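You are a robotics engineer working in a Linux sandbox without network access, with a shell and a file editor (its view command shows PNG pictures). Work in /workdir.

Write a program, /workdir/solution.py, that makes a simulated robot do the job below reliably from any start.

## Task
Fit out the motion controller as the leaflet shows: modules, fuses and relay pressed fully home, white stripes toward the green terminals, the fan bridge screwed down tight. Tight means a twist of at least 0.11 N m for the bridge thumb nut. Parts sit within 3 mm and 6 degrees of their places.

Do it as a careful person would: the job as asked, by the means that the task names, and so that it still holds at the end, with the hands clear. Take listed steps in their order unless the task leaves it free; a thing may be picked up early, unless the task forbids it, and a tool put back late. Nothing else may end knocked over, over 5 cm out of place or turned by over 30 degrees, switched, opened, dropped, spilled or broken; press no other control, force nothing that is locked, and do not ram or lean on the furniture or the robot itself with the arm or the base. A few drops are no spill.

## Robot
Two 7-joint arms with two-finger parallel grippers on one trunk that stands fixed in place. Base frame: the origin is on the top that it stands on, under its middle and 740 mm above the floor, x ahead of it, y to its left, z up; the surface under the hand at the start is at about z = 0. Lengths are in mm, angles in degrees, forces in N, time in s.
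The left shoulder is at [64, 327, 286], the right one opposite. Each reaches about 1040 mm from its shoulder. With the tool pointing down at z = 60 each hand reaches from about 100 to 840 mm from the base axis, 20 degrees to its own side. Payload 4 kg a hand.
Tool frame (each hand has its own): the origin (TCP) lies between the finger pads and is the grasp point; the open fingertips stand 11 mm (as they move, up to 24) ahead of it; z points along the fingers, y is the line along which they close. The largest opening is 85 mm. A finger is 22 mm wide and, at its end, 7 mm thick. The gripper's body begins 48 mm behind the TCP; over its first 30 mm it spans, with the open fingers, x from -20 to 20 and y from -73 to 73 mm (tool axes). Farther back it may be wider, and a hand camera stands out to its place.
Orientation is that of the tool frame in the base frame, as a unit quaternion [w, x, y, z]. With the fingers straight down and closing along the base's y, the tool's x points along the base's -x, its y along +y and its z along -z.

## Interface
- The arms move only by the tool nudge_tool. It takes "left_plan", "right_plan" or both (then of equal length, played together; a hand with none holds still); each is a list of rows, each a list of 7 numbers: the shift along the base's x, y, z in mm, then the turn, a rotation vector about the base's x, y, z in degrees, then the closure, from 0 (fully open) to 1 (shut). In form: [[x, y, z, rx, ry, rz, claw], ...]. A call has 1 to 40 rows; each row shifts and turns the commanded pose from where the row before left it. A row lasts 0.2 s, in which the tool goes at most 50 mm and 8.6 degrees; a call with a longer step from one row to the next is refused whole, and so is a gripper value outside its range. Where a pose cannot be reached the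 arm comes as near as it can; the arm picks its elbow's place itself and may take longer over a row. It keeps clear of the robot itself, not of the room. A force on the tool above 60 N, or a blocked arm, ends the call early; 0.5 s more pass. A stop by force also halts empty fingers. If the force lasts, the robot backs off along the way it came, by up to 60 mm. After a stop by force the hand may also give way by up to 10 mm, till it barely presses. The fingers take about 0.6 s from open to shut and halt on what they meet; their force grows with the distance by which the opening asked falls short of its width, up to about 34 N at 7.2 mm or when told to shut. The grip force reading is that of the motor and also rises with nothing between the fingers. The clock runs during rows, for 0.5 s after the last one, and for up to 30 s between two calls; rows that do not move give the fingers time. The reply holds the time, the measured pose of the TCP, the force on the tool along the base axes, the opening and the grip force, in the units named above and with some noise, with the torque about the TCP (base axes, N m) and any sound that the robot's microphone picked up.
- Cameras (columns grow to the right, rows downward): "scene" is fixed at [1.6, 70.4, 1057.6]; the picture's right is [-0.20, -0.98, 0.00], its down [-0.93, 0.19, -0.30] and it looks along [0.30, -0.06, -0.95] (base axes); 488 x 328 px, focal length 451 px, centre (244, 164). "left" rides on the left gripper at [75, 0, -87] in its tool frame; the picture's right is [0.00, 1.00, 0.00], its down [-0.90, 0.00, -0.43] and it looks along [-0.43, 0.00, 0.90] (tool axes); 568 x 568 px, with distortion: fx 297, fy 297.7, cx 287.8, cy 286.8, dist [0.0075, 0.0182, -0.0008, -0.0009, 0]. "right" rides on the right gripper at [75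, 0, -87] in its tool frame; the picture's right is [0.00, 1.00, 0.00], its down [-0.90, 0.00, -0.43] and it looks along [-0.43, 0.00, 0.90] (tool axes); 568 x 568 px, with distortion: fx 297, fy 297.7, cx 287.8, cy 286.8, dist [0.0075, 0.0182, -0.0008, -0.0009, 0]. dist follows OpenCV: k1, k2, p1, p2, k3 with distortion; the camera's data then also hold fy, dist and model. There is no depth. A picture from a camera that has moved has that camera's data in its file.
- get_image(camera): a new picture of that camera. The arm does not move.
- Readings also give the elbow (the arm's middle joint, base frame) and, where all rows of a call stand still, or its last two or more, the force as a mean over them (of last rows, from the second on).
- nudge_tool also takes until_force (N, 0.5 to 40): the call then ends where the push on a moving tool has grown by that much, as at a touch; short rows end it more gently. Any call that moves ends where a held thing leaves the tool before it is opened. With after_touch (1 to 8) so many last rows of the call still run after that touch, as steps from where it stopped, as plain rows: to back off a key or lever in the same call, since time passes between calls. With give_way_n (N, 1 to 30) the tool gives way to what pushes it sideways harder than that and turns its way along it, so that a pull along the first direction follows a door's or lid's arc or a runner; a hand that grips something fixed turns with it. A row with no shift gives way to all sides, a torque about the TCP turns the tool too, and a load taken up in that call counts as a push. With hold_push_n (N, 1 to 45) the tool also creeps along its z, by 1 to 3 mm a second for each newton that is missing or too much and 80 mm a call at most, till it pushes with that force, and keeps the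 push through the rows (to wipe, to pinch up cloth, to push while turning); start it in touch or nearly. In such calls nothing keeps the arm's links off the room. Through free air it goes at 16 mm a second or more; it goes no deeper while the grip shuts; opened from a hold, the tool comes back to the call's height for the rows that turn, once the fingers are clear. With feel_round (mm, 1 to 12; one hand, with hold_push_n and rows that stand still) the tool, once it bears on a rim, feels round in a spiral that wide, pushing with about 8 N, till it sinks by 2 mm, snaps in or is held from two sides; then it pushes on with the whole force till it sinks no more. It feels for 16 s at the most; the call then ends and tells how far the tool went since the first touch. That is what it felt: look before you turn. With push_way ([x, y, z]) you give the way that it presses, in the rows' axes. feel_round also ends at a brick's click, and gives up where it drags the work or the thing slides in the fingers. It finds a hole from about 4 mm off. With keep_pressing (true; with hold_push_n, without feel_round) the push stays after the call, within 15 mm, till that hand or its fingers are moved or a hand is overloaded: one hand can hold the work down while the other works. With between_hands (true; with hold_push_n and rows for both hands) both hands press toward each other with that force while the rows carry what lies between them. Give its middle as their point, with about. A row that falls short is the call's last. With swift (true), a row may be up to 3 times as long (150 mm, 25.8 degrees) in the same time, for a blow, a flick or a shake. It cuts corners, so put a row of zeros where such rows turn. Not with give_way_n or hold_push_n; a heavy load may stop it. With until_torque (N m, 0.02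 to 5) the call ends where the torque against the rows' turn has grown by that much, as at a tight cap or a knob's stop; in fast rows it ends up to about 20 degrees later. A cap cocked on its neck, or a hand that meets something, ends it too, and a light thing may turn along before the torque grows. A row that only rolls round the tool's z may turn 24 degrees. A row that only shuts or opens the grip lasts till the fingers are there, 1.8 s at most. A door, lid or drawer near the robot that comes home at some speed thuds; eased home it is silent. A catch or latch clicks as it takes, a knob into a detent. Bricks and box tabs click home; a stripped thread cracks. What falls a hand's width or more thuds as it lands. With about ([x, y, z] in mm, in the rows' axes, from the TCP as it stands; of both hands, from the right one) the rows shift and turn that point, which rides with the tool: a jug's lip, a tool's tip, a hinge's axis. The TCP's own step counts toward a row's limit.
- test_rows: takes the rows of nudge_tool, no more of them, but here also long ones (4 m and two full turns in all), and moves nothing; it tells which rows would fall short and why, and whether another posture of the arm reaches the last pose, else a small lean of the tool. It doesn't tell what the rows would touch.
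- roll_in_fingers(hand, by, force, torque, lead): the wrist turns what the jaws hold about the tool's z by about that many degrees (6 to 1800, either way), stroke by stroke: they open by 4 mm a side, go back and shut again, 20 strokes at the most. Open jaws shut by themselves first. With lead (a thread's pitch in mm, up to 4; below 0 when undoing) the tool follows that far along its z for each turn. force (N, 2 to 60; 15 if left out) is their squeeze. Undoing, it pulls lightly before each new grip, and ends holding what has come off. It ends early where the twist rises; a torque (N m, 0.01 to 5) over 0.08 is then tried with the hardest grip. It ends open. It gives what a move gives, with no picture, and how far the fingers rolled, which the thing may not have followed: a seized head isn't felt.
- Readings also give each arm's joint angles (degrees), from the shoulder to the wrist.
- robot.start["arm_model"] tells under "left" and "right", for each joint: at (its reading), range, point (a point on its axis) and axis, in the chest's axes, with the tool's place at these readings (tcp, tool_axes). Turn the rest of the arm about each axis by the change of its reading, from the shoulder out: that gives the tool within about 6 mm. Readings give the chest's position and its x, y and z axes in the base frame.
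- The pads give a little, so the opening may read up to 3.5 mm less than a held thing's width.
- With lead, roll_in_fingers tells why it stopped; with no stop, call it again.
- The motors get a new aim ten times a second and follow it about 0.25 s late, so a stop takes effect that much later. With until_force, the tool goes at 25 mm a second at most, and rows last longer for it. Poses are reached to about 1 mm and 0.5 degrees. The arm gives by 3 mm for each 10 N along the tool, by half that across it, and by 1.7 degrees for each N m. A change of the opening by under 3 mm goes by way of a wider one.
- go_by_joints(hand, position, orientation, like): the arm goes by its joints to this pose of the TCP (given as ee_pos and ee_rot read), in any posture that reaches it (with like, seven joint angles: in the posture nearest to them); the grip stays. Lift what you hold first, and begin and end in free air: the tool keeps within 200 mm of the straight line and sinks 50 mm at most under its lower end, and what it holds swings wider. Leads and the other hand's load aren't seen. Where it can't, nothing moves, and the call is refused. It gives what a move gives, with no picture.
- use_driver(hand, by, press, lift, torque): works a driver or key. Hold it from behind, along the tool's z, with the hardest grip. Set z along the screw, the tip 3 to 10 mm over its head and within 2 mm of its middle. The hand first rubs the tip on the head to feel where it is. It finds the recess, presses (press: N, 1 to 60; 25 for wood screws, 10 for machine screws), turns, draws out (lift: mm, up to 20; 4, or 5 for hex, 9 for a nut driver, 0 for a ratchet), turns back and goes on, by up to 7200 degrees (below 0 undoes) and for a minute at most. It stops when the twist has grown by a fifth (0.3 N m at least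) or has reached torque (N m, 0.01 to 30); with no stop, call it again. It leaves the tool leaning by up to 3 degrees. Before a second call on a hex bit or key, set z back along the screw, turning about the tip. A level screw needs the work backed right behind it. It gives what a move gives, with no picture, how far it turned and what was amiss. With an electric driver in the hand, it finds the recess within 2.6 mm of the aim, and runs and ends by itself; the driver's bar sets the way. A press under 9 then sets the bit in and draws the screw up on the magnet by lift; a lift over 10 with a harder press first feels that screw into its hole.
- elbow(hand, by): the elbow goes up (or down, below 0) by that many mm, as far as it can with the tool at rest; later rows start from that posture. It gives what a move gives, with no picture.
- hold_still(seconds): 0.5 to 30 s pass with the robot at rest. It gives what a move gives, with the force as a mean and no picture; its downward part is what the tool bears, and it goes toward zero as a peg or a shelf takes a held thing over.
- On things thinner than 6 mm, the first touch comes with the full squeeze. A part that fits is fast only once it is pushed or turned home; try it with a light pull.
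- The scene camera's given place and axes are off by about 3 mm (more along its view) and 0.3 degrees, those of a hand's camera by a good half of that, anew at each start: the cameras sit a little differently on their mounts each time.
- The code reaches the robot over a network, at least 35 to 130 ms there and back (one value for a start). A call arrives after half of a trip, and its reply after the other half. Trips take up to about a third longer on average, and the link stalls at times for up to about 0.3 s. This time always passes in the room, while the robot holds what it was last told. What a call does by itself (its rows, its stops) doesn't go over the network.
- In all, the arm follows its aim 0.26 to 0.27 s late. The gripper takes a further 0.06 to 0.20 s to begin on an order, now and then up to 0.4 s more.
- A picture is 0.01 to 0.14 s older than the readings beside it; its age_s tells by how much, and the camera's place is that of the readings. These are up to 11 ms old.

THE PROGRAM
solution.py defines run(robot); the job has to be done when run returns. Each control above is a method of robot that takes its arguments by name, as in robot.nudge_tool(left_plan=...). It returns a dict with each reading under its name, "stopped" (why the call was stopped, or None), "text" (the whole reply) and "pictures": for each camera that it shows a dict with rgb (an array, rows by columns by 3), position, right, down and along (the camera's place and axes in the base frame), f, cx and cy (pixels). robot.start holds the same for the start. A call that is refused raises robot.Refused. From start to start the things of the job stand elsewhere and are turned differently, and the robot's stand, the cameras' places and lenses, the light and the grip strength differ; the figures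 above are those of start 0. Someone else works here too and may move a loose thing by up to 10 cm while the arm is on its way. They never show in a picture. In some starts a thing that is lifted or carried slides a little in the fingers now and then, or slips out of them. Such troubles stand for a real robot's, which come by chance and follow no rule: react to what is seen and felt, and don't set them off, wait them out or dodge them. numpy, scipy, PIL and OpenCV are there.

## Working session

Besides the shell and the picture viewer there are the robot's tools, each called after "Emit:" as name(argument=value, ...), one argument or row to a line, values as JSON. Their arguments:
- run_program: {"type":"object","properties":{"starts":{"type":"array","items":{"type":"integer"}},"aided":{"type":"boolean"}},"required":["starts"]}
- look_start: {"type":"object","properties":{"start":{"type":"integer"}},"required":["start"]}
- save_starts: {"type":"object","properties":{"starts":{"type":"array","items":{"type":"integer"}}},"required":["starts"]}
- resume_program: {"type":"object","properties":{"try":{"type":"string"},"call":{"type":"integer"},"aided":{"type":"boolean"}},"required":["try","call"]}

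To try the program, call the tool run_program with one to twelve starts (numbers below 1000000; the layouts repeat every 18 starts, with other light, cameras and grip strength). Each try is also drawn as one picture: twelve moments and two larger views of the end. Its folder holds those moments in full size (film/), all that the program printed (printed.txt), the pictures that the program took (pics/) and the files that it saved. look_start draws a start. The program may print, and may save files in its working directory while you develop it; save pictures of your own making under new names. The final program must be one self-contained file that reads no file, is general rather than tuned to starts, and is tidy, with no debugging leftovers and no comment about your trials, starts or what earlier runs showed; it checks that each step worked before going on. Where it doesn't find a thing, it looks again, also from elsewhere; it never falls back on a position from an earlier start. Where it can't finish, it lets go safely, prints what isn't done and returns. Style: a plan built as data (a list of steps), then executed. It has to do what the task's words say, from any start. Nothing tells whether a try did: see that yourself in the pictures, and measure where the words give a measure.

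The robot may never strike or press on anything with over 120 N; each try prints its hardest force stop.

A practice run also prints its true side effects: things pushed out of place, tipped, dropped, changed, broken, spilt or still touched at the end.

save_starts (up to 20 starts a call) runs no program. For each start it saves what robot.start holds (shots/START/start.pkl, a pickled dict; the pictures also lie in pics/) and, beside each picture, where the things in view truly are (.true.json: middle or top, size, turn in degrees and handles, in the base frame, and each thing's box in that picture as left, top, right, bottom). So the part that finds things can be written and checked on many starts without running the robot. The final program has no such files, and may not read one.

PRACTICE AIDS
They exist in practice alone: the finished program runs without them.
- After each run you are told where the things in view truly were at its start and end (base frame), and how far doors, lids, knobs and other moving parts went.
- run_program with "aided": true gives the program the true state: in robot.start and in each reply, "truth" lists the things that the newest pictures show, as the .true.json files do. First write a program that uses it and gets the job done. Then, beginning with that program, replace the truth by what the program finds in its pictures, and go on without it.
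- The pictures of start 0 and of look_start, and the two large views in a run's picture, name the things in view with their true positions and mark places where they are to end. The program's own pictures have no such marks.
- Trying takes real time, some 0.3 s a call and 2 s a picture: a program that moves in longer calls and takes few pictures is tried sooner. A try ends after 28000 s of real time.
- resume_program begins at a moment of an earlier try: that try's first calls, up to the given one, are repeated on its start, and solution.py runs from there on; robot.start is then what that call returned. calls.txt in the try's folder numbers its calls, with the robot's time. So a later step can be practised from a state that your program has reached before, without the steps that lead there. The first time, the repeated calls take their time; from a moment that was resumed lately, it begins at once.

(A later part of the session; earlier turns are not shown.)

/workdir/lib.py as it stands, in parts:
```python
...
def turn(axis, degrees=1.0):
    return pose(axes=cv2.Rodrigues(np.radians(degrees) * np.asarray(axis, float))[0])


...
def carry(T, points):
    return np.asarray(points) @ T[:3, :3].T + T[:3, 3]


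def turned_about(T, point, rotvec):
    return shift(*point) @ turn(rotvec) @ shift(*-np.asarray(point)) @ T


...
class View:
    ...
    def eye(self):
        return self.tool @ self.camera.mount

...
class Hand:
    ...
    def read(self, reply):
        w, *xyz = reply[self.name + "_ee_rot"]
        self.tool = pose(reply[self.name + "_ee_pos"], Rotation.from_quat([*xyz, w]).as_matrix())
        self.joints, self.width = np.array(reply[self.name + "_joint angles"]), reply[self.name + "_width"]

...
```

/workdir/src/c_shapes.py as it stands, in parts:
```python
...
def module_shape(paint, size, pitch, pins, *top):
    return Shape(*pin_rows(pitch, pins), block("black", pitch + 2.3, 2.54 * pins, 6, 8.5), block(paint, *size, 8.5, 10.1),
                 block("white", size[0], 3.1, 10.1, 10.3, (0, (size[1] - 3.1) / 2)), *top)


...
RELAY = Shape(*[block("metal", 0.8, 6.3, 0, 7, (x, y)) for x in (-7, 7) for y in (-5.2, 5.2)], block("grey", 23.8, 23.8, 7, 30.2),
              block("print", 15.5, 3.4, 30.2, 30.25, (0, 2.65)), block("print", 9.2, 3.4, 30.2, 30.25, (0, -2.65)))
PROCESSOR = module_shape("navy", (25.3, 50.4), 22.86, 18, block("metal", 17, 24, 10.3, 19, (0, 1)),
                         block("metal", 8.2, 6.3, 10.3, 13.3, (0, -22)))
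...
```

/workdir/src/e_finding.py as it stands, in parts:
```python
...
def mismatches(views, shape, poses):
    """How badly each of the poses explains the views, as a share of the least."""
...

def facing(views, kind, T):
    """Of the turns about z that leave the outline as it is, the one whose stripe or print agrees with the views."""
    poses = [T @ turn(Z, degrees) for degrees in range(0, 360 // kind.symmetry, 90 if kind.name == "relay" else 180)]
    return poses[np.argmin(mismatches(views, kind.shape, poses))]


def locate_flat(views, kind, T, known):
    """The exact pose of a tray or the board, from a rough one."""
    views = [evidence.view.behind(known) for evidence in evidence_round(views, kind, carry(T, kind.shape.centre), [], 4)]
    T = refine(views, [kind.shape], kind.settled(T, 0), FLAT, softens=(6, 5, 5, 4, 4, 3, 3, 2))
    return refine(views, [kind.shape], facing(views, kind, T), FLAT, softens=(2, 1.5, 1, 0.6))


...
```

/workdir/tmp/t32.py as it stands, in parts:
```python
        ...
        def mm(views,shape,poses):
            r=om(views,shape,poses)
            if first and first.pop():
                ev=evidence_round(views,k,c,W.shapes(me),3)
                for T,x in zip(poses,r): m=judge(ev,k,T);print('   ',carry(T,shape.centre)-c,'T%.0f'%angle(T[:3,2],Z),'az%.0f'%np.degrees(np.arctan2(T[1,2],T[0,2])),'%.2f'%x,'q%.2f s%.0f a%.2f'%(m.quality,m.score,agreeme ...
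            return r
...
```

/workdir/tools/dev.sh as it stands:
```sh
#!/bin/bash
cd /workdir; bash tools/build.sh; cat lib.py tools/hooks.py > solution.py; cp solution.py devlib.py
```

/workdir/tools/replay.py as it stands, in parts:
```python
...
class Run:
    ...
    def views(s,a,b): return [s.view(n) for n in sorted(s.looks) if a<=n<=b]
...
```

View /workdir/tmp/m.png

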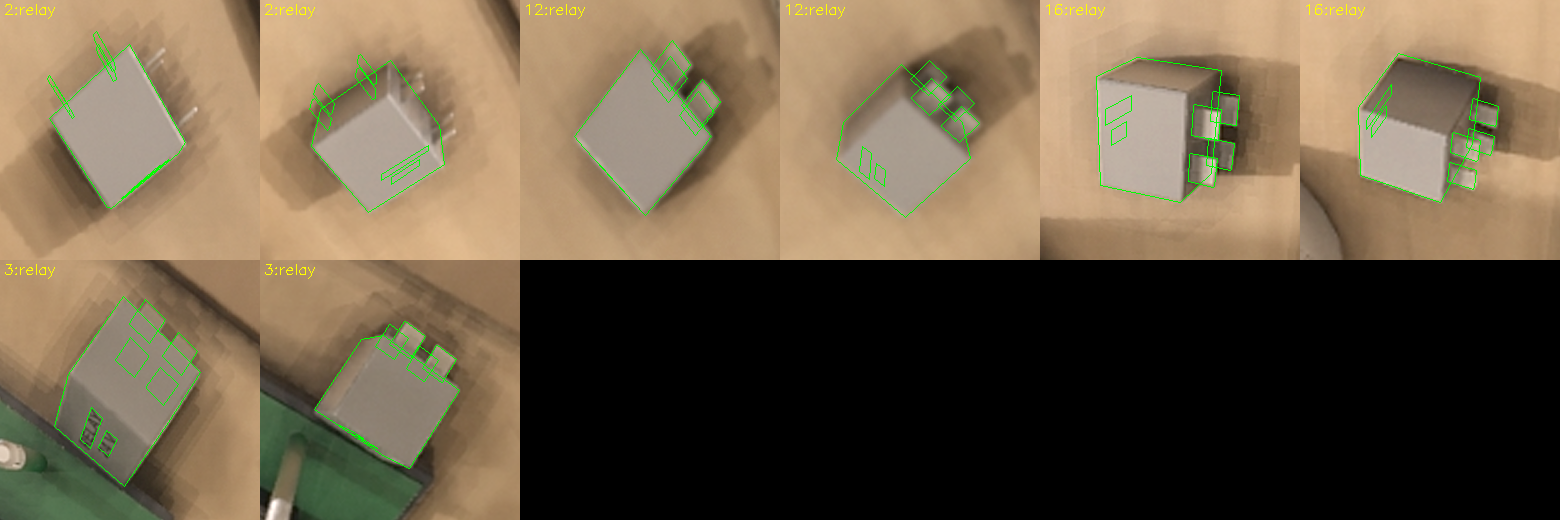

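```bash
cd /workdir; python - <<'EOF'
import re
p='src/e_finding.py';s=open(p).read()
old=s[s.index('def facing('):s.index('def locate_flat(')]
new='''def facing(views, kind, T):
    """Of the turns that leave the body's outline as it is, the one whose stripe, print and blades agree with the views."""
    poses = [T @ turn(Z, degrees) for degrees in range(0, 360 // kind.symmetry, 180)]
    if kind.shape is RELAY:
        poses = [T @ turned_about(np.eye(4), RELAY_CUBE, way) for way in Rotation.create_group("O").as_rotvec(degrees=True)]
        poses = [other for other in poses if abs(carry(other, RELAY.corners)[:, 2].min() - carry(T, RELAY.corners)[:, 2].min()) < 1.5]
    return poses[np.argmin(mismatches(views, kind.shape, poses))]


'''
s=s.replace(old,new);open(p,'w').write(s)
p='src/c_shapes.py';s=open(p).read()
s=s.replace('PROCESSOR = module_shape(','RELAY_CUBE = (0, 0, 18.6)\nPROCESSOR = module_shape(');open(p,'w').write(s)
p='tmp/t32.py';s=open(p).read()
s=s.replace("if first and first.pop():","if len(poses)>=4 and not(first and first.pop()):");open(p,'w').write(s)
EOF
bash tools/dev.sh; OMP_NUM_THREADS=1 python tmp/t32.py 2:relay 12:relay 16:relay 3:relay 9:relay 0:relay | cut -c1-90
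```

```text
    [ 2.8  3.4 -0.1] T90 az-84 1.05 q1.88 s1466 a0.87
    [ 2.8  3.4 -0.1] T90 az-84 1.04 q1.86 s1464 a0.88
    [ 3.5 -3.5 -0.1] T90 az96 1.00 q1.92 s1531 a0.87
    [ 3.5 -3.5 -0.1] T90 az96 1.00 q1.78 s1414 a0.87
    [ 6.6  0.3 -0.1] T90 az-174 1.05 q1.67 s1388 a0.79
    [-0.3 -0.4 -0.1] T90 az6 1.06 q1.61 s1417 a0.77
    [ 3.1 -0.1  3.4] T180 az-175 1.06 q1.93 s1462 a0.87
    [-0.3 -0.4 -0.1] T90 az6 1.06 q1.50 s1308 a0.77
    [ 6.6  0.3 -0.1] T90 az-174 1.05 q1.51 s1291 a0.79
    [ 3.1 -0.1  3.4] T180 az-175 1.06 q1.86 s1392 a0.87
    [-0.3 -0.4 -0.1] T90 az6 1.02 q2.03 s1570 a0.83
    [ 3.5 -3.5 -0.1] T90 az96 1.02 q1.55 s1296 a0.85
    [ 3.5 -3.5 -0.1] T90 az96 1.03 q1.71 s1448 a0.85
    [ 6.6  0.3 -0.1] T90 az-174 1.05 q1.78 s1473 a0.82
    [ 3.1 -0.1  3.4] T180 az-175 1.06 q1.93 s1436 a0.87
    [ 3.1 -0.1  3.4] T180 az-175 1.06 q1.98 s1499 a0.87
    [-0.3 -0.4 -0.1] T90 az6 1.02 q1.82 s1490 a0.83
    [ 6.6  0.3 -0.1] T90 az-174 1.05 q1.70 s1389 a0.82
    [ 2.8  3.4 -0.1] T90 az-84 1.07 q1.48 s1330 a0.85
    [ 2.8  3.4 -0.1] T90 az-84 1.07 q1.74 s1471 a0.85
2 relay 90 [475. 118.  12.] (array([ 3.5, -3.5, -0.1]), np.float64(89.99999787173869))
    [-6.3 -2.5 -0.1] T90 az16 1.27 q1.37 s1197 a0.88
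    [-6.3 -2.5 -0.1] T90 az16 1.26 q1.55 s1283 a0.88
    [ 0.3 -0.6 -0.1] T90 az-164 1.00 q1.96 s1727 a0.84
    [ 0.3 -0.6 -0.1] T90 az-164 1.00 q1.97 s1711 a0.84
    [-3.  -1.6  3.4] T180 az113 1.27 q1.95 s1447 a0.90
    [-4.   1.7 -0.1] T90 az-74 1.26 q1.66 s1321 a0.88
    [-4.   1.7 -0.1] T90 az-74 1.25 q1.76 s1409 a0.88
    [-2.1 -4.9 -0.1] T90 az106 1.26 q1.64 s1298 a0.87
    [-3.  -1.6  3.4] T180 az113 1.27 q1.88 s1420 a0.90
    [-2.1 -4.9 -0.1] T90 az106 1.25 q1.76 s1374 a0.87
    [-4.   1.7 -0.1] T90 az-74 1.22 q1.35 s1210 a0.88
    [ 0.3 -0.6 -0.1] T90 az-164 1.23 q2.06 s1592 a0.84
    [ 0.3 -0.6 -0.1] T90 az-164 1.23 q2.02 s1652 a0.84
    [-3.  -1.6  3.4] T180 az113 1.27 q1.72 s1280 a0.90
    [-2.1 -4.9 -0.1] T90 az106 1.30 q1.49 s1262 a0.82
    [-2.1 -4.9 -0.1] T90 az106 1.30 q1.31 s1174 a0.82
    [-4.   1.7 -0.1] T90 az-74 1.22 q1.39 s1168 a0.88
    [-3.  -1.6  3.4] T180 az113 1.27 q1.89 s1409 a0.90
    [-6.3 -2.5 -0.1] T90 az16 1.28 q1.62 s1323 a0.89
    [-6.3 -2.5 -0.1] T90 az16 1.28 q1.71 s1412 a0.89
12 relay 90 [202. 142.  12.] (array([ 0.4, -0.6, -0.1]), np.float64(90.00000197751879))
    [-6.6  0.5 -0.1] T90 az-7 1.17 q0.70 s687 a0.71
    [-6.6  0.5 -0.1] T90 az-7 1.17 q0.94 s904 a0.70
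    [ 0.3 -0.4 -0.1] T90 az173 1.00 q1.13 s1115 a0.77
    [ 0.3 -0.4 -0.1] T90 az173 1.00 q1.29 s1280 a0.77
    [-3.1  0.   3.4] T180 az-155 1.29 q1.13 s1032 a0.63
    [-2.7  3.5 -0.1] T90 az-97 1.26 q1.24 s1177 a0.65
    [-2.7  3.5 -0.1] T90 az-97 1.26 q1.07 s979 a0.65
    [-3.6 -3.4 -0.1] T90 az83 1.20 q1.14 s1071 a0.70
    [-3.1  0.   3.4] T180 az-155 1.29 q1.03 s900 a0.63
    [-3.6 -3.4 -0.1] T90 az83 1.18 q0.87 s811 a0.71
    [-2.7  3.5 -0.1] T90 az-97 1.27 q0.94 s902 a0.65
    [ 0.3 -0.4 -0.1] T90 az173 1.10 q1.31 s1238 a0.70
    [ 0.3 -0.4 -0.1] T90 az173 1.10 q1.46 s1379 a0.70
    [-3.1  0.   3.4] T180 az-155 1.25 q1.15 s1031 a0.65
    [-3.6 -3.4 -0.1] T90 az83 1.18 q1.08 s1012 a0.71
    [-3.6 -3.4 -0.1] T90 az83 1.18 q0.91 s894 a0.71
    [-2.7  3.5 -0.1] T90 az-97 1.28 q1.16 s1114 a0.63
    [-3.1  0.   3.4] T180 az-155 1.25 q1.08 s973 a0.65
    [-6.6  0.5 -0.1] T90 az-7 1.17 q0.98 s937 a0.70
    [-6.6  0.5 -0.1] T90 az-7 1.17 q0.86 s833 a0.70
16 relay 90 [150. 405.  12.] (array([ 0.4, -0.4, -0.1]), np.float64(89.99998980701979))
    [-0.4 -6.   2.2] T116 az83 1.35 q1.66 s1424 a0.75
    [-0.4 -6.   2.2] T116 az83 1.35 q1.38 s1232 a0.75
    [ 0.4  0.2 -0.9] T64 az-97 1.00 q1.99 s1772 a0.82
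    [ 0.4  0.2 -0.9] T64 az-97 1.01 q1.91 s1714 a0.81
    [ 3.5 -3.3  0.7] T90 az173 1.16 q1.73 s1479 a0.75
    [ 3.5 -3.3  0.7] T90 az173 1.16 q1.65 s1445 a0.75
    [ 0.2 -1.4  3.8] T154 az-97 1.19 q2.02 s1608 a0.85
    [-3.4 -2.5  0.7] T90 az-7 1.19 q1.77 s1543 a0.82
    [ 0.2 -1.4  3.8] T154 az-97 1.19 q2.03 s1535 a0.85
    [-3.4 -2.5  0.7] T90 az-7 1.19 q1.90 s1584 a0.82
    [ 3.5 -3.3  0.7] T90 az173 1.17 q1.62 s1421 a0.71
    [ 0.2 -1.4  3.8] T154 az-97 1.17 q2.03 s1668 a0.85
    [ 0.4  0.2 -0.9] T64 az-97 1.12 q1.99 s1721 a0.83
    [ 0.4  0.2 -0.9] T64 az-97 1.12 q2.20 s1790 a0.83
    [-3.4 -2.5  0.7] T90 az-7 1.24 q1.74 s1535 a0.80
    [-3.4 -2.5  0.7] T90 az-7 1.24 q1.64 s1486 a0.80
    [ 3.5 -3.3  0.7] T90 az173 1.16 q1.60 s1453 a0.71
    [ 0.2 -1.4  3.8] T154 az-97 1.17 q2.09 s1579 a0.85
    [-0.4 -6.   2.2] T116 az83 1.25 q1.79 s1508 a0.79
    [-0.4 -6.   2.2] T116 az83 1.25 q1.75 s1498 a0.79
3 relay 60 [398. -38.  15.] (array([ 0.3,  0.1, -0.6]), np.float64(63.27180375487403))
    [-0.7 -0.2 -0.3] T7 az180 1.17 q1.93 s1535 a0.85
    [-0.7 -0.2 -0.3] T7 az180 1.00 q1.94 s1555 a0.87
    [-0.7 -0.2 -0.3] T7 az180 1.24 q1.85 s1514 a0.84
    [-0.7 -0.2 -0.3] T7 az180 1.24 q2.10 s1698 a0.84
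9 relay 7 [371. 142.  24.] (array([-0.7, -0.1, -0.3]), np.float64(7.042677013768698))
    [-0.3  0.   0.1] T0 az-37 1.00 q1.44 s1181 a0.80
    [-0.3  0.   0.1] T0 az-37 1.22 q1.55 s1267 a0.75
    [-0.3  0.   0.1] T0 az-37 1.30 q1.55 s1224 a0.72
    [-0.3  0.   0.1] T0 az-37 1.29 q1.37 s1161 a0.71
0 relay 0 [227. 429.  15.] (array([-0.3,  0.1,  0.1]), np.float64(9.77188602642399e-06))
```

Emit:
run_program(
  starts=[1,2,3,6,8,9,10,12,13,14,16,17],
  aided=true,
)

```text
start 1: the program ran to its end; ended at 1915 s after 660 calls; force stops 0; side effects: none; picture: runs/014_start1/film.png
truly, at the start (base frame, mm): motion controller middle [376.0, -154.0, 29.0], turned -110.0 degrees; brass spacer middle [225.0, -285.0, 15.0], turned 42.0 degrees; brass spacer middle [231.0, -167.0, 15.0], turned -16.0 degrees; fan bridge middle [434.0, -469.0, 15.0], turned 43.0 degrees; red driver module middle [471.0, 52.0, 11.0], turned 63.0 degrees; purple driver module middle [271.0, 248.0, 10.0], turned -164.0 degrees; red driver module middle [167.0, -155.0, 11.0], turned -28.0 degrees; purple driver module middle [217.0, -40.0, 11.0], turned 135.0 degrees; purple driver module middle [221.0, 111.0, 11.0], turned 143.0 degrees; blue fuse middle [310.0, 152.0, 11.0], turned -73.0 degrees; yellow fuse middle [446.0, 6.0, 3.0], turned -147.0 degrees; relay middle [222.0, -101.0, 15.0], turned -150.0 degrees; processor module middle [408.0, 206.0, 13.0], turned 134.0 degrees; radio module middle [227.0, 175.0, 10.0], turned 168.0 degrees; bridge thumb nut middle [194.0, -403.0, 8.0], turned 25.0 degrees; bridge thumb nut middle [182.0, -227.0, 8.0], turned 18.0 degrees
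truly, at the end (base frame, mm): motion controller middle [375.0, -154.0, 29.0], turned -110.0 degrees; brass spacer middle [225.0, -285.0, 15.0], turned 42.0 degrees; brass spacer middle [231.0, -167.0, 15.0], turned -16.0 degrees; fan bridge middle [434.0, -469.0, 15.0], turned 43.0 degrees; red driver module middle [424.0, -104.0, 25.0], turned -111.0 degrees; purple driver module middle [379.0, -224.0, 25.0], turned -110.0 degrees; red driver module middle [402.0, -164.0, 25.0], turned -110.0 degrees; purple driver module middle [413.0, -134.0, 25.0], turned -110.0 degrees; purple driver module middle [391.0, -194.0, 25.0], turned -110.0 degrees; blue fuse middle [389.0, -75.0, 24.0], turned 70.0 degrees; yellow fuse middle [359.0, -64.0, 24.0], turned -110.0 degrees; relay middle [357.0, -109.0, 30.0], turned -110.0 degrees; processor module middle [408.0, 206.0, 13.0], turned 134.0 degrees; radio module middle [322.0, -204.0, 24.0], turned -111.0 degrees; bridge thumb nut middle [194.0, -403.0, 8.0], turned 25.0 degrees; bridge thumb nut middle [182.0, -227.0, 8.0], turned 18.0 degrees
Fitted: red driver (axis 1 socket)
Fitted: purple driver (axis 2 socket)
Fitted: red driver (axis 3 socket)
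Fitted: purple driver (axis 4 socket)
Fitted: purple driver (axis 5 socket)
blue fuse (15 A socket): the board is not where it was
blue fuse (15 A socket): the board is not where it was
blue fuse (15 A socket): the board is not where it was
blue fuse (15 A socket): the board is not where it was
Fitted: blue fuse (15 A socket)
Fitted: yellow fuse (20 A socket)
Fitted: relay (relay socket)
Fitted: radio (radio socket)
dev time limit

start 2: the program ran to its end; ended at 1959 s after 651 calls; force stops 0; side effects: none; picture: runs/014_start2/film.png
truly, at the start (base frame, mm): motion controller middle [338.0, -150.0, 29.0], turned -90.0 degrees; brass spacer middle [130.0, -143.0, 15.0], turned 100.0 degrees; brass spacer middle [527.0, -393.0, 15.0], turned -109.0 degrees; fan bridge middle [387.0, -466.0, 18.0], turned 74.0 degrees; red driver module middle [289.0, 203.0, 11.0], turned 111.0 degrees; purple driver module middle [190.0, -232.0, 11.0], turned 124.0 degrees; red driver module middle [462.0, -242.0, 11.0], turned -113.0 degrees; purple driver module middle [245.0, -83.0, 11.0], turned -105.0 degrees; purple driver module middle [320.0, 50.0, 19.0], turned -22.0 degrees; blue fuse middle [434.0, -88.0, 3.0], turned -52.0 degrees; yellow fuse middle [224.0, 2.0, 3.0], turned -162.0 degrees; relay middle [475.0, 118.0, 12.0], turned 96.0 degrees; processor module middle [195.0, 128.0, 10.0], turned -143.0 degrees; radio module middle [227.0, -165.0, 10.0], turned 15.0 degrees; bridge thumb nut middle [205.0, -312.0, 8.0], turned 140.0 degrees; bridge thumb nut middle [284.0, -526.0, 8.0], turned 172.0 degrees
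truly, at the end (base frame, mm): motion controller middle [338.0, -150.0, 29.0], turned -90.0 degrees; brass spacer middle [130.0, -143.0, 15.0], turned 100.0 degrees; brass spacer middle [527.0, -393.0, 15.0], turned -109.0 degrees; fan bridge middle [387.0, -466.0, 18.0], turned 74.0 degrees; red driver module middle [366.0, -150.0, 25.0], turned -90.0 degrees; purple driver module middle [366.0, -214.0, 25.0], turned -90.0 degrees; red driver module middle [366.0, -86.0, 25.0], turned -90.0 degrees; purple driver module middle [366.0, -118.0, 25.0], turned -90.0 degrees; purple driver module middle [366.0, -182.0, 25.0], turned -90.0 degrees; blue fuse middle [324.0, -72.0, 24.0], turned -90.0 degrees; yellow fuse middle [283.0, 294.0, 3.0], turned -121.0 degrees; relay middle [475.0, 118.0, 12.0], turned 96.0 degrees; processor module middle [195.0, 128.0, 10.0], turned -143.0 degrees; radio module middle [227.0, -165.0, 10.0], turned 15.0 degrees; bridge thumb nut middle [205.0, -312.0, 8.0], turned 140.0 degrees; bridge thumb nut middle [284.0, -526.0, 8.0], turned 172.0 degrees
Fitted: red driver (axis 1 socket)
Fitted: purple driver (axis 2 socket)
Fitted: red driver (axis 3 socket)
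Fitted: purple driver (axis 4 socket)
Fitted: purple driver (axis 5 socket)
Fitted: blue fuse (15 A socket)
yellow fuse (20 A socket): the board is not where it was
yellow fuse (20 A socket): the board is not where it was
yellow fuse (20 A socket): the board is not where it was
yellow fuse (20 A socket): the board is not where it was
yellow fuse (20 A socket): the board is not where it was
dev time limit

start 3: the program ran to its end; ended at 2146 s after 682 calls; force stops 0; side effects: none; picture: runs/014_start3/film.png
truly, at the start (base frame, mm): motion controller middle [350.0, -154.0, 29.0], turned -94.0 degrees; brass spacer middle [235.0, -46.0, 15.0], turned -125.0 degrees; brass spacer middle [414.0, -305.0, 23.0], turned 110.0 degrees; fan bridge middle [375.0, -502.0, 14.0], turned 90.0 degrees; red driver module middle [218.0, 157.0, 11.0], turned 30.0 degrees; purple driver module middle [197.0, -216.0, 11.0], turned 108.0 degrees; red driver module middle [487.0, 57.0, 11.0], turned 49.0 degrees; purple driver module middle [468.0, -138.0, 11.0], turned 64.0 degrees; purple driver module middle [355.0, 46.0, 19.0], turned -89.0 degrees; blue fuse middle [459.0, -23.0, 3.0], turned 156.0 degrees; yellow fuse middle [282.0, 254.0, 3.0], turned -101.0 degrees; relay middle [398.0, -38.0, 15.0], turned 82.0 degrees; processor module middle [221.0, 65.0, 13.0], turned 142.0 degrees; radio module middle [319.0, 241.0, 10.0], turned -92.0 degrees; bridge thumb nut middle [295.0, -532.0, 8.0], turned 123.0 degrees; bridge thumb nut middle [179.0, -269.0, 8.0], turned -35.0 degrees
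truly, at the end (base frame, mm): motion controller middle [350.0, -154.0, 29.0], turned -94.0 degrees; brass spacer middle [235.0, -46.0, 15.0], turned -125.0 degrees; brass spacer middle [414.0, -305.0, 23.0], turned 110.0 degrees; fan bridge middle [375.0, -502.0, 14.0], turned 90.0 degrees; red driver module middle [382.0, -92.0, 25.0], turned -94.0 degrees; purple driver module middle [376.0, -188.0, 25.0], turned -94.0 degrees; red driver module middle [378.0, -156.0, 25.0], turned -93.0 degrees; purple driver module middle [380.0, -124.0, 25.0], turned -94.0 degrees; purple driver module middle [374.0, -220.0, 25.0], turned -94.0 degrees; blue fuse middle [341.0, -76.0, 24.0], turned -94.0 degrees; yellow fuse middle [418.0, 303.0, 3.0], turned 1.0 degrees; relay middle [398.0, -38.0, 15.0], turned 83.0 degrees; processor module middle [221.0, 65.0, 13.0], turned 142.0 degrees; bridge thumb nut middle [295.0, -532.0, 8.0], turned 123.0 degrees; bridge thumb nut middle [179.0, -269.0, 8.0], turned -35.0 degrees; controller leaflet middle [620.0, -111.0, 133.0], turned -86.0 degrees
Fitted: red driver (axis 1 socket)
Fitted: purple driver (axis 2 socket)
Fitted: red driver (axis 3 socket)
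Fitted: purple driver (axis 4 socket)
Fitted: purple driver (axis 5 socket)
Fitted: blue fuse (15 A socket)
yellow fuse (20 A socket): the board is not where it was
yellow fuse (20 A socket): the board is not where it was
yellow fuse (20 A socket): the board is not where it was
yellow fuse (20 A socket): the board is not where it was
yellow fuse (20 A socket): the board is not where it was
dev time limit

start 6: the program ran to its end; ended at 2028 s after 688 calls; force stops 0; side effects: none; picture: runs/014_start6/film.png
truly, at the start (base frame, mm): motion controller middle [255.0, -138.0, 29.0], turned -174.0 degrees; brass spacer middle [421.0, -260.0, 15.0], turned 106.0 degrees; brass spacer middle [470.0, -188.0, 15.0], turned -128.0 degrees; fan bridge middle [348.0, -415.0, 24.0], turned 0.0 degrees; red driver module middle [218.0, 174.0, 11.0], turned 143.0 degrees; purple driver module middle [465.0, -12.0, 10.0], turned 173.0 degrees; red driver module middle [200.0, -277.0, 11.0], turned -93.0 degrees; purple driver module middle [445.0, -42.0, 11.0], turned -51.0 degrees; purple driver module middle [312.0, -6.0, 19.0], turned -5.0 degrees; blue fuse middle [182.0, 105.0, 3.0], turned 46.0 degrees; yellow fuse middle [384.0, 103.0, 21.0], turned 87.0 degrees; relay middle [364.0, 157.0, 23.0], turned -84.0 degrees; processor module middle [208.0, -6.0, 10.0], turned 108.0 degrees; radio module middle [171.0, 59.0, 10.0], turned -30.0 degrees; bridge thumb nut middle [361.0, -539.0, 8.0], turned -80.0 degrees; bridge thumb nut middle [457.0, -279.0, 8.0], turned -94.0 degrees
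truly, at the end (base frame, mm): motion controller middle [255.0, -138.0, 29.0], turned -174.0 degrees; brass spacer middle [421.0, -260.0, 15.0], turned 106.0 degrees; brass spacer middle [470.0, -188.0, 15.0], turned -128.0 degrees; fan bridge middle [348.0, -415.0, 24.0], turned 0.0 degrees; red driver module middle [322.0, -159.0, 25.0], turned -174.0 degrees; purple driver module middle [226.0, -169.0, 25.0], turned -174.0 degrees; red driver module middle [258.0, -166.0, 25.0], turned -174.0 degrees; purple driver module middle [290.0, -163.0, 25.0], turned -174.0 degrees; purple driver module middle [194.0, -172.0, 25.0], turned -174.0 degrees; blue fuse middle [441.0, -99.0, 3.0], turned 0.0 degrees; yellow fuse middle [384.0, 103.0, 21.0], turned 87.0 degrees; relay middle [364.0, 157.0, 23.0], turned -84.0 degrees; processor module middle [208.0, -6.0, 10.0], turned 108.0 degrees; radio module middle [171.0, 59.0, 10.0], turned -30.0 degrees; bridge thumb nut middle [361.0, -539.0, 8.0], turned -80.0 degrees; bridge thumb nut middle [457.0, -279.0, 8.0], turned -94.0 degrees
Fitted: red driver (axis 1 socket)
purple driver (axis 2 socket): stopped (right hand): the held thing left the tool; the commanded pose is now the measured one
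purple driver (axis 2 socket): stopped (left hand): the held thing left the tool; the commanded pose is now the measured one
Fitted: purple driver (axis 2 socket)
Fitted: red driver (axis 3 socket)
Fitted: purple driver (axis 4 socket)
Fitted: purple driver (axis 5 socket)
blue fuse (15 A socket): the board is not where it was
blue fuse (15 A socket): the board is not where it was
blue fuse (15 A socket): the board is not where it was
blue fuse (15 A socket): the board is not where it was
dev time limit

start 8: the program ran to its end; ended at 2032 s after 703 calls; force stops 0; side effects: none; picture: runs/014_start8/film.png
truly, at the start (base frame, mm): motion controller middle [378.0, -146.0, 29.0], turned 92.0 degrees; brass spacer middle [329.0, -520.0, 15.0], turned -126.0 degrees; brass spacer middle [469.0, -376.0, 15.0], turned -134.0 degrees; fan bridge middle [189.0, -385.0, 8.0], turned 96.0 degrees; red driver module middle [197.0, -12.0, 11.0], turned 90.0 degrees; purple driver module middle [231.0, 220.0, 11.0], turned 33.0 degrees; red driver module middle [459.0, 109.0, 8.0], turned 53.0 degrees; purple driver module middle [186.0, 50.0, 11.0], turned 79.0 degrees; purple driver module middle [223.0, -142.0, 11.0], turned 82.0 degrees; blue fuse middle [228.0, 28.0, 3.0], turned 98.0 degrees; yellow fuse middle [209.0, -75.0, 3.0], turned -94.0 degrees; relay middle [194.0, 131.0, 15.0], turned 116.0 degrees; processor module middle [352.0, 51.0, 21.0], turned -90.0 degrees; radio module middle [463.0, 80.0, 10.0], turned -117.0 degrees; bridge thumb nut middle [291.0, -437.0, 16.0], turned -112.0 degrees; bridge thumb nut middle [380.0, -437.0, 16.0], turned 145.0 degrees
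truly, at the end (base frame, mm): motion controller middle [378.0, -146.0, 29.0], turned 92.0 degrees; brass spacer middle [329.0, -520.0, 15.0], turned -126.0 degrees; brass spacer middle [469.0, -376.0, 15.0], turned -134.0 degrees; fan bridge middle [189.0, -385.0, 8.0], turned 96.0 degrees; red driver module middle [353.0, -211.0, 25.0], turned 92.0 degrees; purple driver module middle [348.0, -83.0, 25.0], turned 92.0 degrees; red driver module middle [350.0, -147.0, 25.0], turned 92.0 degrees; purple driver module middle [349.0, -115.0, 25.0], turned 92.0 degrees; purple driver module middle [351.0, -179.0, 25.0], turned 91.0 degrees; blue fuse middle [395.0, -223.0, 24.0], turned -88.0 degrees; yellow fuse middle [209.0, -106.0, 3.0], turned -35.0 degrees; relay middle [141.0, 163.0, 15.0], turned 114.0 degrees; processor module middle [352.0, 51.0, 21.0], turned -90.0 degrees; radio module middle [463.0, 80.0, 10.0], turned -117.0 degrees; bridge thumb nut middle [291.0, -437.0, 16.0], turned -112.0 degrees; bridge thumb nut middle [380.0, -437.0, 16.0], turned 145.0 degrees
Fitted: red driver (axis 1 socket)
Fitted: purple driver (axis 2 socket)
Fitted: red driver (axis 3 socket)
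Fitted: purple driver (axis 4 socket)
Fitted: purple driver (axis 5 socket)
Fitted: blue fuse (15 A socket)
yellow fuse (20 A socket): the board is not where it was
yellow fuse (20 A socket): the board is not where it was
yellow fuse (20 A socket): the board is not where it was
yellow fuse (20 A socket): the board is not where it was
yellow fuse (20 A socket): the board is not where it was
dev time limit

start 9: the program ran to its end; ended at 1867 s after 519 calls; force stops 0; side effects: none; picture: runs/014_start9/film.png
truly, at the start (base frame, mm): motion controller middle [370.0, -185.0, 29.0], turned -180.0 degrees; fan bridge middle [353.0, -467.0, 15.0], turned 94.0 degrees; red driver module middle [458.0, 65.0, 11.0], turned 69.0 degrees; purple driver module middle [209.0, -96.0, 11.0], turned -59.0 degrees; red driver module middle [461.0, 1.0, 11.0], turned -62.0 degrees; purple driver module middle [258.0, 258.0, 8.0], turned 110.0 degrees; purple driver module middle [250.0, 148.0, 19.0], turned 153.0 degrees; blue fuse middle [475.0, 165.0, 3.0], turned -9.0 degrees; yellow fuse middle [413.0, -31.0, 3.0], turned -139.0 degrees; relay middle [371.0, 142.0, 24.0], turned 94.0 degrees; processor module middle [198.0, 105.0, 10.0], turned -51.0 degrees; radio module middle [280.0, 223.0, 10.0], turned 91.0 degrees; bridge thumb nut middle [200.0, -367.0, 8.0], turned -52.0 degrees; bridge thumb nut middle [449.0, -437.0, 16.0], turned 95.0 degrees; controller leaflet middle [633.0, -119.0, 133.0], turned -90.0 degrees; fan parts board middle [348.0, -375.0, 10.0], turned -90.0 degrees
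truly, at the end (base frame, mm): motion controller middle [370.0, -184.0, 29.0], turned 180.0 degrees; brass spacer middle [227.0, -228.0, 15.0], turned -146.0 degrees; brass spacer middle [236.0, -174.0, 15.0], turned 39.0 degrees; fan bridge middle [353.0, -467.0, 15.0], turned 94.0 degrees; red driver module middle [370.0, -213.0, 25.0], turned 180.0 degrees; purple driver module middle [402.0, -213.0, 25.0], turned 180.0 degrees; red driver module middle [434.0, -213.0, 25.0], turned 180.0 degrees; purple driver module middle [713.0, -731.0, 11.0], turned -101.0 degrees; purple driver module middle [338.0, -212.0, 25.0], turned -180.0 degrees; blue fuse middle [475.0, 165.0, 3.0], turned -9.0 degrees; yellow fuse middle [413.0, -31.0, 3.0], turned -139.0 degrees; processor module middle [198.0, 105.0, 10.0], turned -51.0 degrees; bridge thumb nut middle [200.0, -367.0, 8.0], turned -52.0 degrees; bridge thumb nut middle [449.0, -437.0, 16.0], turned 95.0 degrees; fan parts board middle [348.0, -375.0, 10.0], turned -90.0 degrees; controller leaflet middle [633.0, -119.0, 133.0], turned -90.0 degrees
Fitted: red driver (axis 1 socket)
Fitted: purple driver (axis 2 socket)
Fitted: red driver (axis 3 socket)
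Fitted: purple driver (axis 4 socket)
purple driver (axis 5 socket): stopped (left hand): the held thing left the tool; the commanded pose is now the measured one
purple driver (axis 5 socket): stopped (right hand): the held thing left the tool; the commanded pose is now the measured one
purple driver (axis 5 socket): it is not where it was
purple driver (axis 5 socket): it is not to be seen
purple driver (axis 5 socket): it is not to be seen
purple driver (axis 5 socket): it is not to be seen
purple driver (axis 5 socket): it is not to be seen
purple driver (axis 5 socket): it is not to be seen
purple driver (axis 5 socket): it is stuck
dev time limit

start 10: the program ran to its end; ended at 1898 s after 639 calls; force stops 0; side effects: none; picture: runs/014_start10/film.png
truly, at the start (base frame, mm): motion controller middle [338.0, 0.0, 29.0], turned -90.0 degrees; brass spacer middle [558.0, -233.0, 15.0], turned 98.0 degrees; brass spacer middle [200.0, -288.0, 15.0], turned 63.0 degrees; fan bridge middle [288.0, -348.0, 18.0], turned -85.0 degrees; red driver module middle [306.0, 414.0, 11.0], turned 97.0 degrees; purple driver module middle [216.0, 381.0, 11.0], turned 60.0 degrees; red driver module middle [196.0, 14.0, 11.0], turned -112.0 degrees; purple driver module middle [484.0, 279.0, 11.0], turned 68.0 degrees; purple driver module middle [245.0, -107.0, 11.0], turned -56.0 degrees; blue fuse middle [236.0, 128.0, 3.0], turned 29.0 degrees; yellow fuse middle [364.0, 227.0, 11.0], turned 26.0 degrees; relay middle [469.0, 235.0, 15.0], turned 74.0 degrees; processor module middle [451.0, 109.0, 10.0], turned -126.0 degrees; radio module middle [364.0, 284.0, 18.0], turned 11.0 degrees; bridge thumb nut middle [436.0, -205.0, 16.0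], turned -175.0 degrees; bridge thumb nut middle [458.0, -83.0, 8.0], turned -117.0 degrees
truly, at the end (base frame, mm): motion controller middle [338.0, 0.0, 29.0], turned -90.0 degrees; brass spacer middle [558.0, -233.0, 15.0], turned 98.0 degrees; brass spacer middle [200.0, -288.0, 15.0], turned 63.0 degrees; fan bridge middle [288.0, -348.0, 18.0], turned -85.0 degrees; red driver module middle [366.0, 0.0, 25.0], turned -90.0 degrees; purple driver module middle [366.0, -32.0, 25.0], turned -90.0 degrees; red driver module middle [366.0, 64.0, 25.0], turned -90.0 degrees; purple driver module middle [366.0, -64.0, 25.0], turned -90.0 degrees; purple driver module middle [366.0, 32.0, 25.0], turned -90.0 degrees; blue fuse middle [324.0, 79.0, 24.0], turned -90.0 degrees; relay middle [469.0, 235.0, 15.0], turned 74.0 degrees; processor module middle [451.0, 109.0, 10.0], turned -126.0 degrees; bridge thumb nut middle [436.0, -205.0, 16.0], turned -175.0 degrees; bridge thumb nut middle [458.0, -83.0, 8.0], turned -117.0 degrees; fan parts board middle [341.0, -230.0, 10.0], turned -88.0 degrees; module board middle [338.0, 240.0, 8.0], turned -90.0 degrees
Fitted: red driver (axis 1 socket)
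Fitted: purple driver (axis 2 socket)
red driver (axis 3 socket): the fingers shut to 0 mm, which doesn't fit the part
Fitted: red driver (axis 3 socket)
Fitted: purple driver (axis 4 socket)
Fitted: purple driver (axis 5 socket)
Fitted: blue fuse (15 A socket)
yellow fuse (20 A socket): the board is not where it was
yellow fuse (20 A socket): the board is not where it was
yellow fuse (20 A socket): the board is not where it was
yellow fuse (20 A socket): the board is not where it was
dev time limit

start 12: the program ran to its end; ended at 2079 s after 689 calls; force stops 0; side effects: none; picture: runs/014_start12/film.png
truly, at the start (base frame, mm): motion controller middle [338.0, -100.0, 29.0], turned -90.0 degrees; brass spacer middle [209.0, -373.0, 15.0], turned 130.0 degrees; brass spacer middle [218.0, -184.0, 15.0], turned -16.0 degrees; fan bridge middle [391.0, -469.0, 13.0], turned 146.0 degrees; red driver module middle [435.0, 11.0, 11.0], turned -148.0 degrees; purple driver module middle [308.0, 285.0, 11.0], turned -9.0 degrees; red driver module middle [193.0, -30.0, 11.0], turned 121.0 degrees; purple driver module middle [435.0, -93.0, 11.0], turned 148.0 degrees; purple driver module middle [212.0, 68.0, 10.0], turned -41.0 degrees; blue fuse middle [376.0, 231.0, 11.0], turned 80.0 degrees; yellow fuse middle [268.0, 257.0, 3.0], turned 117.0 degrees; relay middle [202.0, 142.0, 12.0], turned -165.0 degrees; processor module middle [357.0, 160.0, 18.0], turned 166.0 degrees; radio module middle [289.0, 45.0, 18.0], turned 164.0 degrees; bridge thumb nut middle [263.0, -421.0, 16.0], turned -1.0 degrees; bridge thumb nut middle [407.0, -317.0, 16.0], turned -153.0 degrees
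truly, at the end (base frame, mm): motion controller middle [338.0, -100.0, 29.0], turned -90.0 degrees; brass spacer middle [209.0, -373.0, 15.0], turned 130.0 degrees; brass spacer middle [218.0, -184.0, 15.0], turned -16.0 degrees; fan bridge middle [391.0, -469.0, 13.0], turned 146.0 degrees; red driver module middle [366.0, -36.0, 25.0], turned -90.0 degrees; purple driver module middle [366.0, -132.0, 25.0], turned -90.0 degrees; red driver module middle [366.0, -100.0, 25.0], turned -90.0 degrees; purple driver module middle [366.0, -68.0, 25.0], turned -90.0 degrees; purple driver module middle [366.0, -164.0, 25.0], turned -90.0 degrees; blue fuse middle [324.0, -22.0, 24.0], turned 90.0 degrees; yellow fuse middle [277.0, 345.0, 3.0], turned -178.0 degrees; relay middle [202.0, 142.0, 12.0], turned -165.0 degrees; radio module middle [289.0, 45.0, 18.0], turned 164.0 degrees; bridge thumb nut middle [263.0, -421.0, 16.0], turned -1.0 degrees; bridge thumb nut middle [407.0, -317.0, 16.0], turned -153.0 degrees; controller leaflet middle [597.0, -127.0, 133.0], turned -91.0 degrees
Fitted: red driver (axis 1 socket)
Fitted: purple driver (axis 2 socket)
Fitted: red driver (axis 3 socket)
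Fitted: purple driver (axis 4 socket)
Fitted: purple driver (axis 5 socket)
Fitted: blue fuse (15 A socket)
yellow fuse (20 A socket): the board is not where it was
yellow fuse (20 A socket): the board is not where it was
yellow fuse (20 A socket): the board is not where it was
yellow fuse (20 A socket): the board is not where it was
yellow fuse (20 A socket): the board is not where it was
dev time limit

start 13: the program ran to its end; ended at 2008 s after 664 calls; force stops 0; side effects: none; picture: runs/014_start13/film.png
truly, at the start (base frame, mm): motion controller middle [338.0, 69.0, 29.0], turned -90.0 degrees; brass spacer middle [492.0, -240.0, 15.0], turned -18.0 degrees; brass spacer middle [244.0, -44.0, 15.0], turned -153.0 degrees; fan bridge middle [292.0, -350.0, 17.0], turned -64.0 degrees; red driver module middle [481.0, 299.0, 11.0], turned -97.0 degrees; purple driver module middle [306.0, 310.0, 19.0], turned -85.0 degrees; red driver module middle [268.0, 433.0, 11.0], turned -107.0 degrees; purple driver module middle [447.0, 48.0, 11.0], turned 121.0 degrees; purple driver module middle [219.0, 352.0, 11.0], turned -115.0 degrees; blue fuse middle [419.0, 428.0, 3.0], turned 65.0 degrees; yellow fuse middle [461.0, 398.0, 3.0], turned 152.0 degrees; relay middle [345.0, 444.0, 15.0], turned -136.0 degrees; processor module middle [382.0, 279.0, 18.0], turned -92.0 degrees; radio module middle [477.0, 349.0, 10.0], turned 20.0 degrees; bridge thumb nut middle [224.0, 39.0, 8.0], turned -136.0 degrees; bridge thumb nut middle [236.0, 82.0, 8.0], turned -81.0 degrees
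truly, at the end (base frame, mm): motion controller middle [338.0, 69.0, 29.0], turned -90.0 degrees; brass spacer middle [492.0, -240.0, 15.0], turned -18.0 degrees; brass spacer middle [244.0, -44.0, 15.0], turned -153.0 degrees; fan bridge middle [292.0, -350.0, 17.0], turned -64.0 degrees; red driver module middle [366.0, 69.0, 25.0], turned -90.0 degrees; purple driver module middle [366.0, 37.0, 25.0], turned -90.0 degrees; red driver module middle [366.0, 133.0, 25.0], turned -89.0 degrees; purple driver module middle [366.0, 101.0, 25.0], turned -90.0 degrees; purple driver module middle [366.0, 5.0, 25.0], turned -89.0 degrees; blue fuse middle [284.0, 240.0, 18.0], turned 158.0 degrees; relay middle [345.0, 444.0, 15.0], turned -136.0 degrees; processor module middle [382.0, 279.0, 18.0], turned -92.0 degrees; radio module middle [477.0, 349.0, 10.0], turned 20.0 degrees; bridge thumb nut middle [224.0, 39.0, 8.0], turned -136.0 degrees; bridge thumb nut middle [236.0, 82.0, 8.0], turned -81.0 degrees; module board middle [338.0, 290.0, 8.0], turned -90.0 degrees
Fitted: red driver (axis 1 socket)
Fitted: purple driver (axis 2 socket)
Fitted: red driver (axis 3 socket)
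Fitted: purple driver (axis 4 socket)
Fitted: purple driver (axis 5 socket)
blue fuse (15 A socket): the board is not where it was
blue fuse (15 A socket): the board is not where it was
blue fuse (15 A socket): the board is not where it was
blue fuse (15 A socket): the board is not where it was
blue fuse (15 A socket): the board is not where it was
dev time limit

start 14: the program ran to its end; ended at 1870 s after 693 calls; force stops 0; side effects: none; picture: runs/014_start14/film.png
truly, at the start (base frame, mm): motion controller middle [338.0, -150.0, 29.0], turned -90.0 degrees; brass spacer middle [229.0, -270.0, 15.0], turned -109.0 degrees; brass spacer middle [472.0, -512.0, 15.0], turned -53.0 degrees; fan bridge middle [242.0, -459.0, 13.0], turned 139.0 degrees; red driver module middle [249.0, 102.0, 19.0], turned -167.0 degrees; purple driver module middle [248.0, 222.0, 11.0], turned -115.0 degrees; red driver module middle [178.0, 160.0, 11.0], turned -93.0 degrees; purple driver module middle [350.0, 44.0, 19.0], turned 25.0 degrees; purple driver module middle [469.0, -185.0, 11.0], turned -38.0 degrees; blue fuse middle [196.0, -45.0, 3.0], turned -87.0 degrees; yellow fuse middle [406.0, 230.0, 3.0], turned 6.0 degrees; relay middle [309.0, -26.0, 12.0], turned -7.0 degrees; processor module middle [449.0, 136.0, 13.0], turned 13.0 degrees; radio module middle [407.0, -9.0, 18.0], turned 27.0 degrees; bridge thumb nut middle [214.0, -173.0, 8.0], turned -44.0 degrees; bridge thumb nut middle [475.0, -66.0, 8.0], turned -85.0 degrees
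truly, at the end (base frame, mm): motion controller middle [338.0, -150.0, 29.0], turned -90.0 degrees; brass spacer middle [229.0, -270.0, 15.0], turned -109.0 degrees; brass spacer middle [472.0, -512.0, 15.0], turned -53.0 degrees; fan bridge middle [242.0, -459.0, 13.0], turned 139.0 degrees; red driver module middle [366.0, -86.0, 25.0], turned -90.0 degrees; purple driver module middle [366.0, -214.0, 25.0], turned -90.0 degrees; red driver module middle [366.0, -150.0, 25.0], turned -90.0 degrees; purple driver module middle [366.0, -182.0, 25.0], turned -90.0 degrees; purple driver module middle [366.0, -118.0, 25.0], turned -90.0 degrees; blue fuse middle [323.0, -72.0, 24.0], turned -90.0 degrees; yellow fuse middle [291.0, -73.0, 24.0], turned 90.0 degrees; relay middle [305.0, -114.0, 30.0], turned -90.0 degrees; processor module middle [305.0, -164.0, 24.0], turned -90.0 degrees; radio module middle [306.0, -216.0, 24.0], turned -90.0 degrees; bridge thumb nut middle [214.0, -173.0, 8.0], turned -44.0 degrees; bridge thumb nut middle [475.0, -66.0, 8.0], turned -85.0 degrees
Fitted: red driver (axis 1 socket)
Fitted: purple driver (axis 2 socket)
Fitted: red driver (axis 3 socket)
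Fitted: purple driver (axis 4 socket)
Fitted: purple driver (axis 5 socket)
Fitted: blue fuse (15 A socket)
yellow fuse (20 A socket): the board is not where it was
yellow fuse (20 A socket): the board is not where it was
yellow fuse (20 A socket): the board is not where it was
Fitted: yellow fuse (20 A socket)
Fitted: relay (relay socket)
Fitted: radio (radio socket)
Fitted: processor (processor socket)
dev time limit

start 16: the program ran to its end; ended at 1871 s after 662 calls; force stops 0; side effects: none; picture: runs/014_start16/film.png
truly, at the start (base frame, mm): motion controller middle [230.0, 97.0, 29.0], turned -148.0 degrees; brass spacer middle [391.0, -117.0, 23.0], turned -33.0 degrees; brass spacer middle [378.0, -6.0, 15.0], turned -99.0 degrees; fan bridge middle [328.0, -250.0, 8.0], turned -5.0 degrees; red driver module middle [266.0, 460.0, 11.0], turned 123.0 degrees; purple driver module middle [250.0, 401.0, 19.0], turned -5.0 degrees; red driver module middle [422.0, 152.0, 11.0], turned 120.0 degrees; purple driver module middle [353.0, 424.0, 19.0], turned 79.0 degrees; purple driver module middle [337.0, 499.0, 11.0], turned -93.0 degrees; blue fuse middle [377.0, 74.0, 3.0], turned 77.0 degrees; yellow fuse middle [300.0, 486.0, 3.0], turned 79.0 degrees; relay middle [150.0, 405.0, 12.0], turned -7.0 degrees; processor module middle [408.0, 256.0, 10.0], turned -80.0 degrees; radio module middle [412.0, 388.0, 10.0], turned -41.0 degrees; bridge thumb nut middle [153.0, -173.0, 8.0], turned -84.0 degrees; bridge thumb nut middle [106.0, -86.0, 8.0], turned -11.0 degrees
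truly, at the end (base frame, mm): motion controller middle [230.0, 98.0, 29.0], turned -148.0 degrees; brass spacer middle [391.0, -117.0, 23.0], turned -33.0 degrees; brass spacer middle [378.0, -6.0, 15.0], turned -99.0 degrees; fan bridge middle [328.0, -250.0, 8.0], turned -5.0 degrees; red driver module middle [245.0, 74.0, 25.0], turned -149.0 degrees; purple driver module middle [191.0, 40.0, 25.0], turned -148.0 degrees; red driver module middle [299.0, 107.0, 25.0], turned -148.0 degrees; purple driver module middle [272.0, 91.0, 25.0], turned -148.0 degrees; purple driver module middle [218.0, 57.0, 25.0], turned -148.0 degrees; blue fuse middle [289.0, 151.0, 24.0], turned -148.0 degrees; relay middle [150.0, 405.0, 12.0], turned -7.0 degrees; processor module middle [408.0, 256.0, 10.0], turned -80.0 degrees; radio module middle [412.0, 388.0, 10.0], turned -41.0 degrees; bridge thumb nut middle [153.0, -173.0, 8.0], turned -84.0 degrees; bridge thumb nut middle [106.0, -86.0, 8.0], turned -11.0 degrees; fan parts board middle [298.0, -125.0, 10.0], turned -90.0 degrees
Fitted: red driver (axis 1 socket)
Fitted: purple driver (axis 2 socket)
Fitted: red driver (axis 3 socket)
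Fitted: purple driver (axis 4 socket)
Fitted: purple driver (axis 5 socket)
Fitted: blue fuse (15 A socket)
yellow fuse (20 A socket): the board is not where it was
yellow fuse (20 A socket): the arm found no way there
yellow fuse (20 A socket): the board is not where it was
yellow fuse (20 A socket): the arm found no way there
yellow fuse (20 A socket): the arm found no way there
yellow fuse (20 A socket): the board is not where it was
dev time limit

start 17: the program ran to its end; ended at 1928 s after 741 calls; force stops 0; side effects: none; picture: runs/014_start17/film.png
truly, at the start (base frame, mm): motion controller middle [342.0, -47.0, 29.0], turned -89.0 degrees; brass spacer middle [470.0, -206.0, 15.0], turned -42.0 degrees; brass spacer middle [450.0, -149.0, 15.0], turned -65.0 degrees; fan bridge middle [411.0, -371.0, 18.0], turned -144.0 degrees; red driver module middle [181.0, 201.0, 11.0], turned 48.0 degrees; purple driver module middle [248.0, 343.0, 11.0], turned 15.0 degrees; red driver module middle [454.0, -20.0, 11.0], turned 177.0 degrees; purple driver module middle [393.0, 314.0, 8.0], turned 81.0 degrees; purple driver module middle [460.0, -67.0, 11.0], turned -178.0 degrees; blue fuse middle [463.0, 182.0, 3.0], turned 155.0 degrees; yellow fuse middle [421.0, 216.0, 11.0], turned 120.0 degrees; relay middle [333.0, 366.0, 15.0], turned -89.0 degrees; processor module middle [220.0, 43.0, 10.0], turned 97.0 degrees; radio module middle [238.0, -20.0, 10.0], turned -15.0 degrees; bridge thumb nut middle [435.0, -195.0, 16.0], turned 25.0 degrees; bridge thumb nut middle [200.0, -155.0, 8.0], turned -105.0 degrees
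truly, at the end (base frame, mm): motion controller middle [342.0, -46.0, 29.0], turned -89.0 degrees; brass spacer middle [368.0, 46.0, 27.0], turned 15.0 degrees; fan bridge middle [370.0, -46.0, 50.0], turned -89.0 degrees; red driver module middle [370.0, -46.0, 25.0], turned -89.0 degrees; purple driver module middle [370.0, -78.0, 25.0], turned -89.0 degrees; red driver module middle [369.0, 18.0, 25.0], turned -89.0 degrees; purple driver module middle [371.0, -110.0, 25.0], turned -89.0 degrees; purple driver module middle [369.0, -14.0, 25.0], turned -89.0 degrees; blue fuse middle [327.0, 31.0, 24.0], turned 91.0 degrees; yellow fuse middle [297.0, 29.0, 31.0], turned -90.0 degrees; relay middle [309.0, -11.0, 30.0], turned -89.0 degrees; processor module middle [310.0, -61.0, 24.0], turned -90.0 degrees; radio module middle [311.0, -113.0, 24.0], turned -89.0 degrees; bridge thumb nut middle [435.0, -195.0, 16.0], turned 25.0 degrees; bridge thumb nut middle [200.0, -155.0, 8.0], turned -105.0 degrees; controller leaflet middle [608.0, -50.0, 133.0], turned -94.0 degrees
Fitted: red driver (axis 1 socket)
Fitted: purple driver (axis 2 socket)
red driver (axis 3 socket): stopped (right hand): the held thing left the tool; the commanded pose is now the measured one
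red driver (axis 3 socket): stopped (right hand): the held thing left the tool; the commanded pose is now the measured one
red driver (axis 3 socket): the fingers shut to 0 mm, which doesn't fit the part
Fitted: red driver (axis 3 socket)
Fitted: purple driver (axis 4 socket)
Fitted: purple driver (axis 5 socket)
Fitted: blue fuse (15 A socket)
yellow fuse (20 A socket): the board is not where it was
yellow fuse (20 A socket): the board is not where it was
yellow fuse (20 A socket): stopped in row 7 (left hand): the held thing left the tool; the commanded pose is now the measured one
Fitted: yellow fuse (20 A socket)
Fitted: relay (relay socket)
Fitted: radio (radio socket)
Fitted: processor (processor socket)
Fitted: spacer (first stud)
Fitted: spacer (second stud)
Fitted: fan bridge (both studs)
dev time limit
```

```bash
cd /workdir; sort -k2 -n tmp/mem.txt | tail -2; awk '{s+=$4}END{print s/NR}' tmp/mem.txt; grep -h "seen controller" runs/014_*/log.txt | awk '{print $0}' | grep -c None;  grep -h -B0 "seen controller" runs/014_*/log.txt | grep -v None | awk '{print $(NF-1), $NF}' | sort | uniq -c | sort -k2 | awk '{printf "%s ",$0}' | cut -c1-1500; echo; grep -h "seen controller None" runs/014_*/log.txt | awk '{printf "%s%s ", $(NF-1), $NF}'
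```

```text
45
    208 -- --       1 q1.4 a0.00       4 q1.5 a0.00      11 q1.6 a0.00      12 q1.7 a0.00      25 q1.8 a0.00      41 q1.9 a0.00      29 q2.0 a0.00      24 q2.1 a0.00      14 q2.2 a0.00       3 q2.3 a0.00 

q2.4a0.00 q2.4a0.00 q2.5a0.00 q2.5a0.00 q2.5a0.00 q2.5a0.00 q2.3a0.00 q2.4a0.00 q2.1a0.00 q2.2a0.00 q2.0a0.00 q2.1a0.00 q2.2a0.00 q2.5a0.00 q2.5a0.00 q2.5a0.00 q2.6a0.00 q2.6a0.00 q2.3a0.00 q2.3a0.00 q2.3a0.00 q2.3a0.00 q2.3a0.00 q2.3a0.00 q2.3a0.00 q2.3a0.00 q2.5a0.00 q2.5a0.00 q2.4a0.00 q2.5a0.00 q2.5a0.00 q2.2a0.00 q2.3a0.00 q2.3a0.00 q2.3a0.00 q2.2a0.00 q2.6a0.00 q2.6a0.00 q2.5a0.00 q2.5a0.00 q2.4a0.00 q2.4a0.00 q2.5a0.00 q2.4a0.00 q2.4a0.00 sort: cannot read: tmp/mem.txt: No such file or directory
awk: fatal: cannot open file `tmp/mem.txt' for reading: No such file or directory
```

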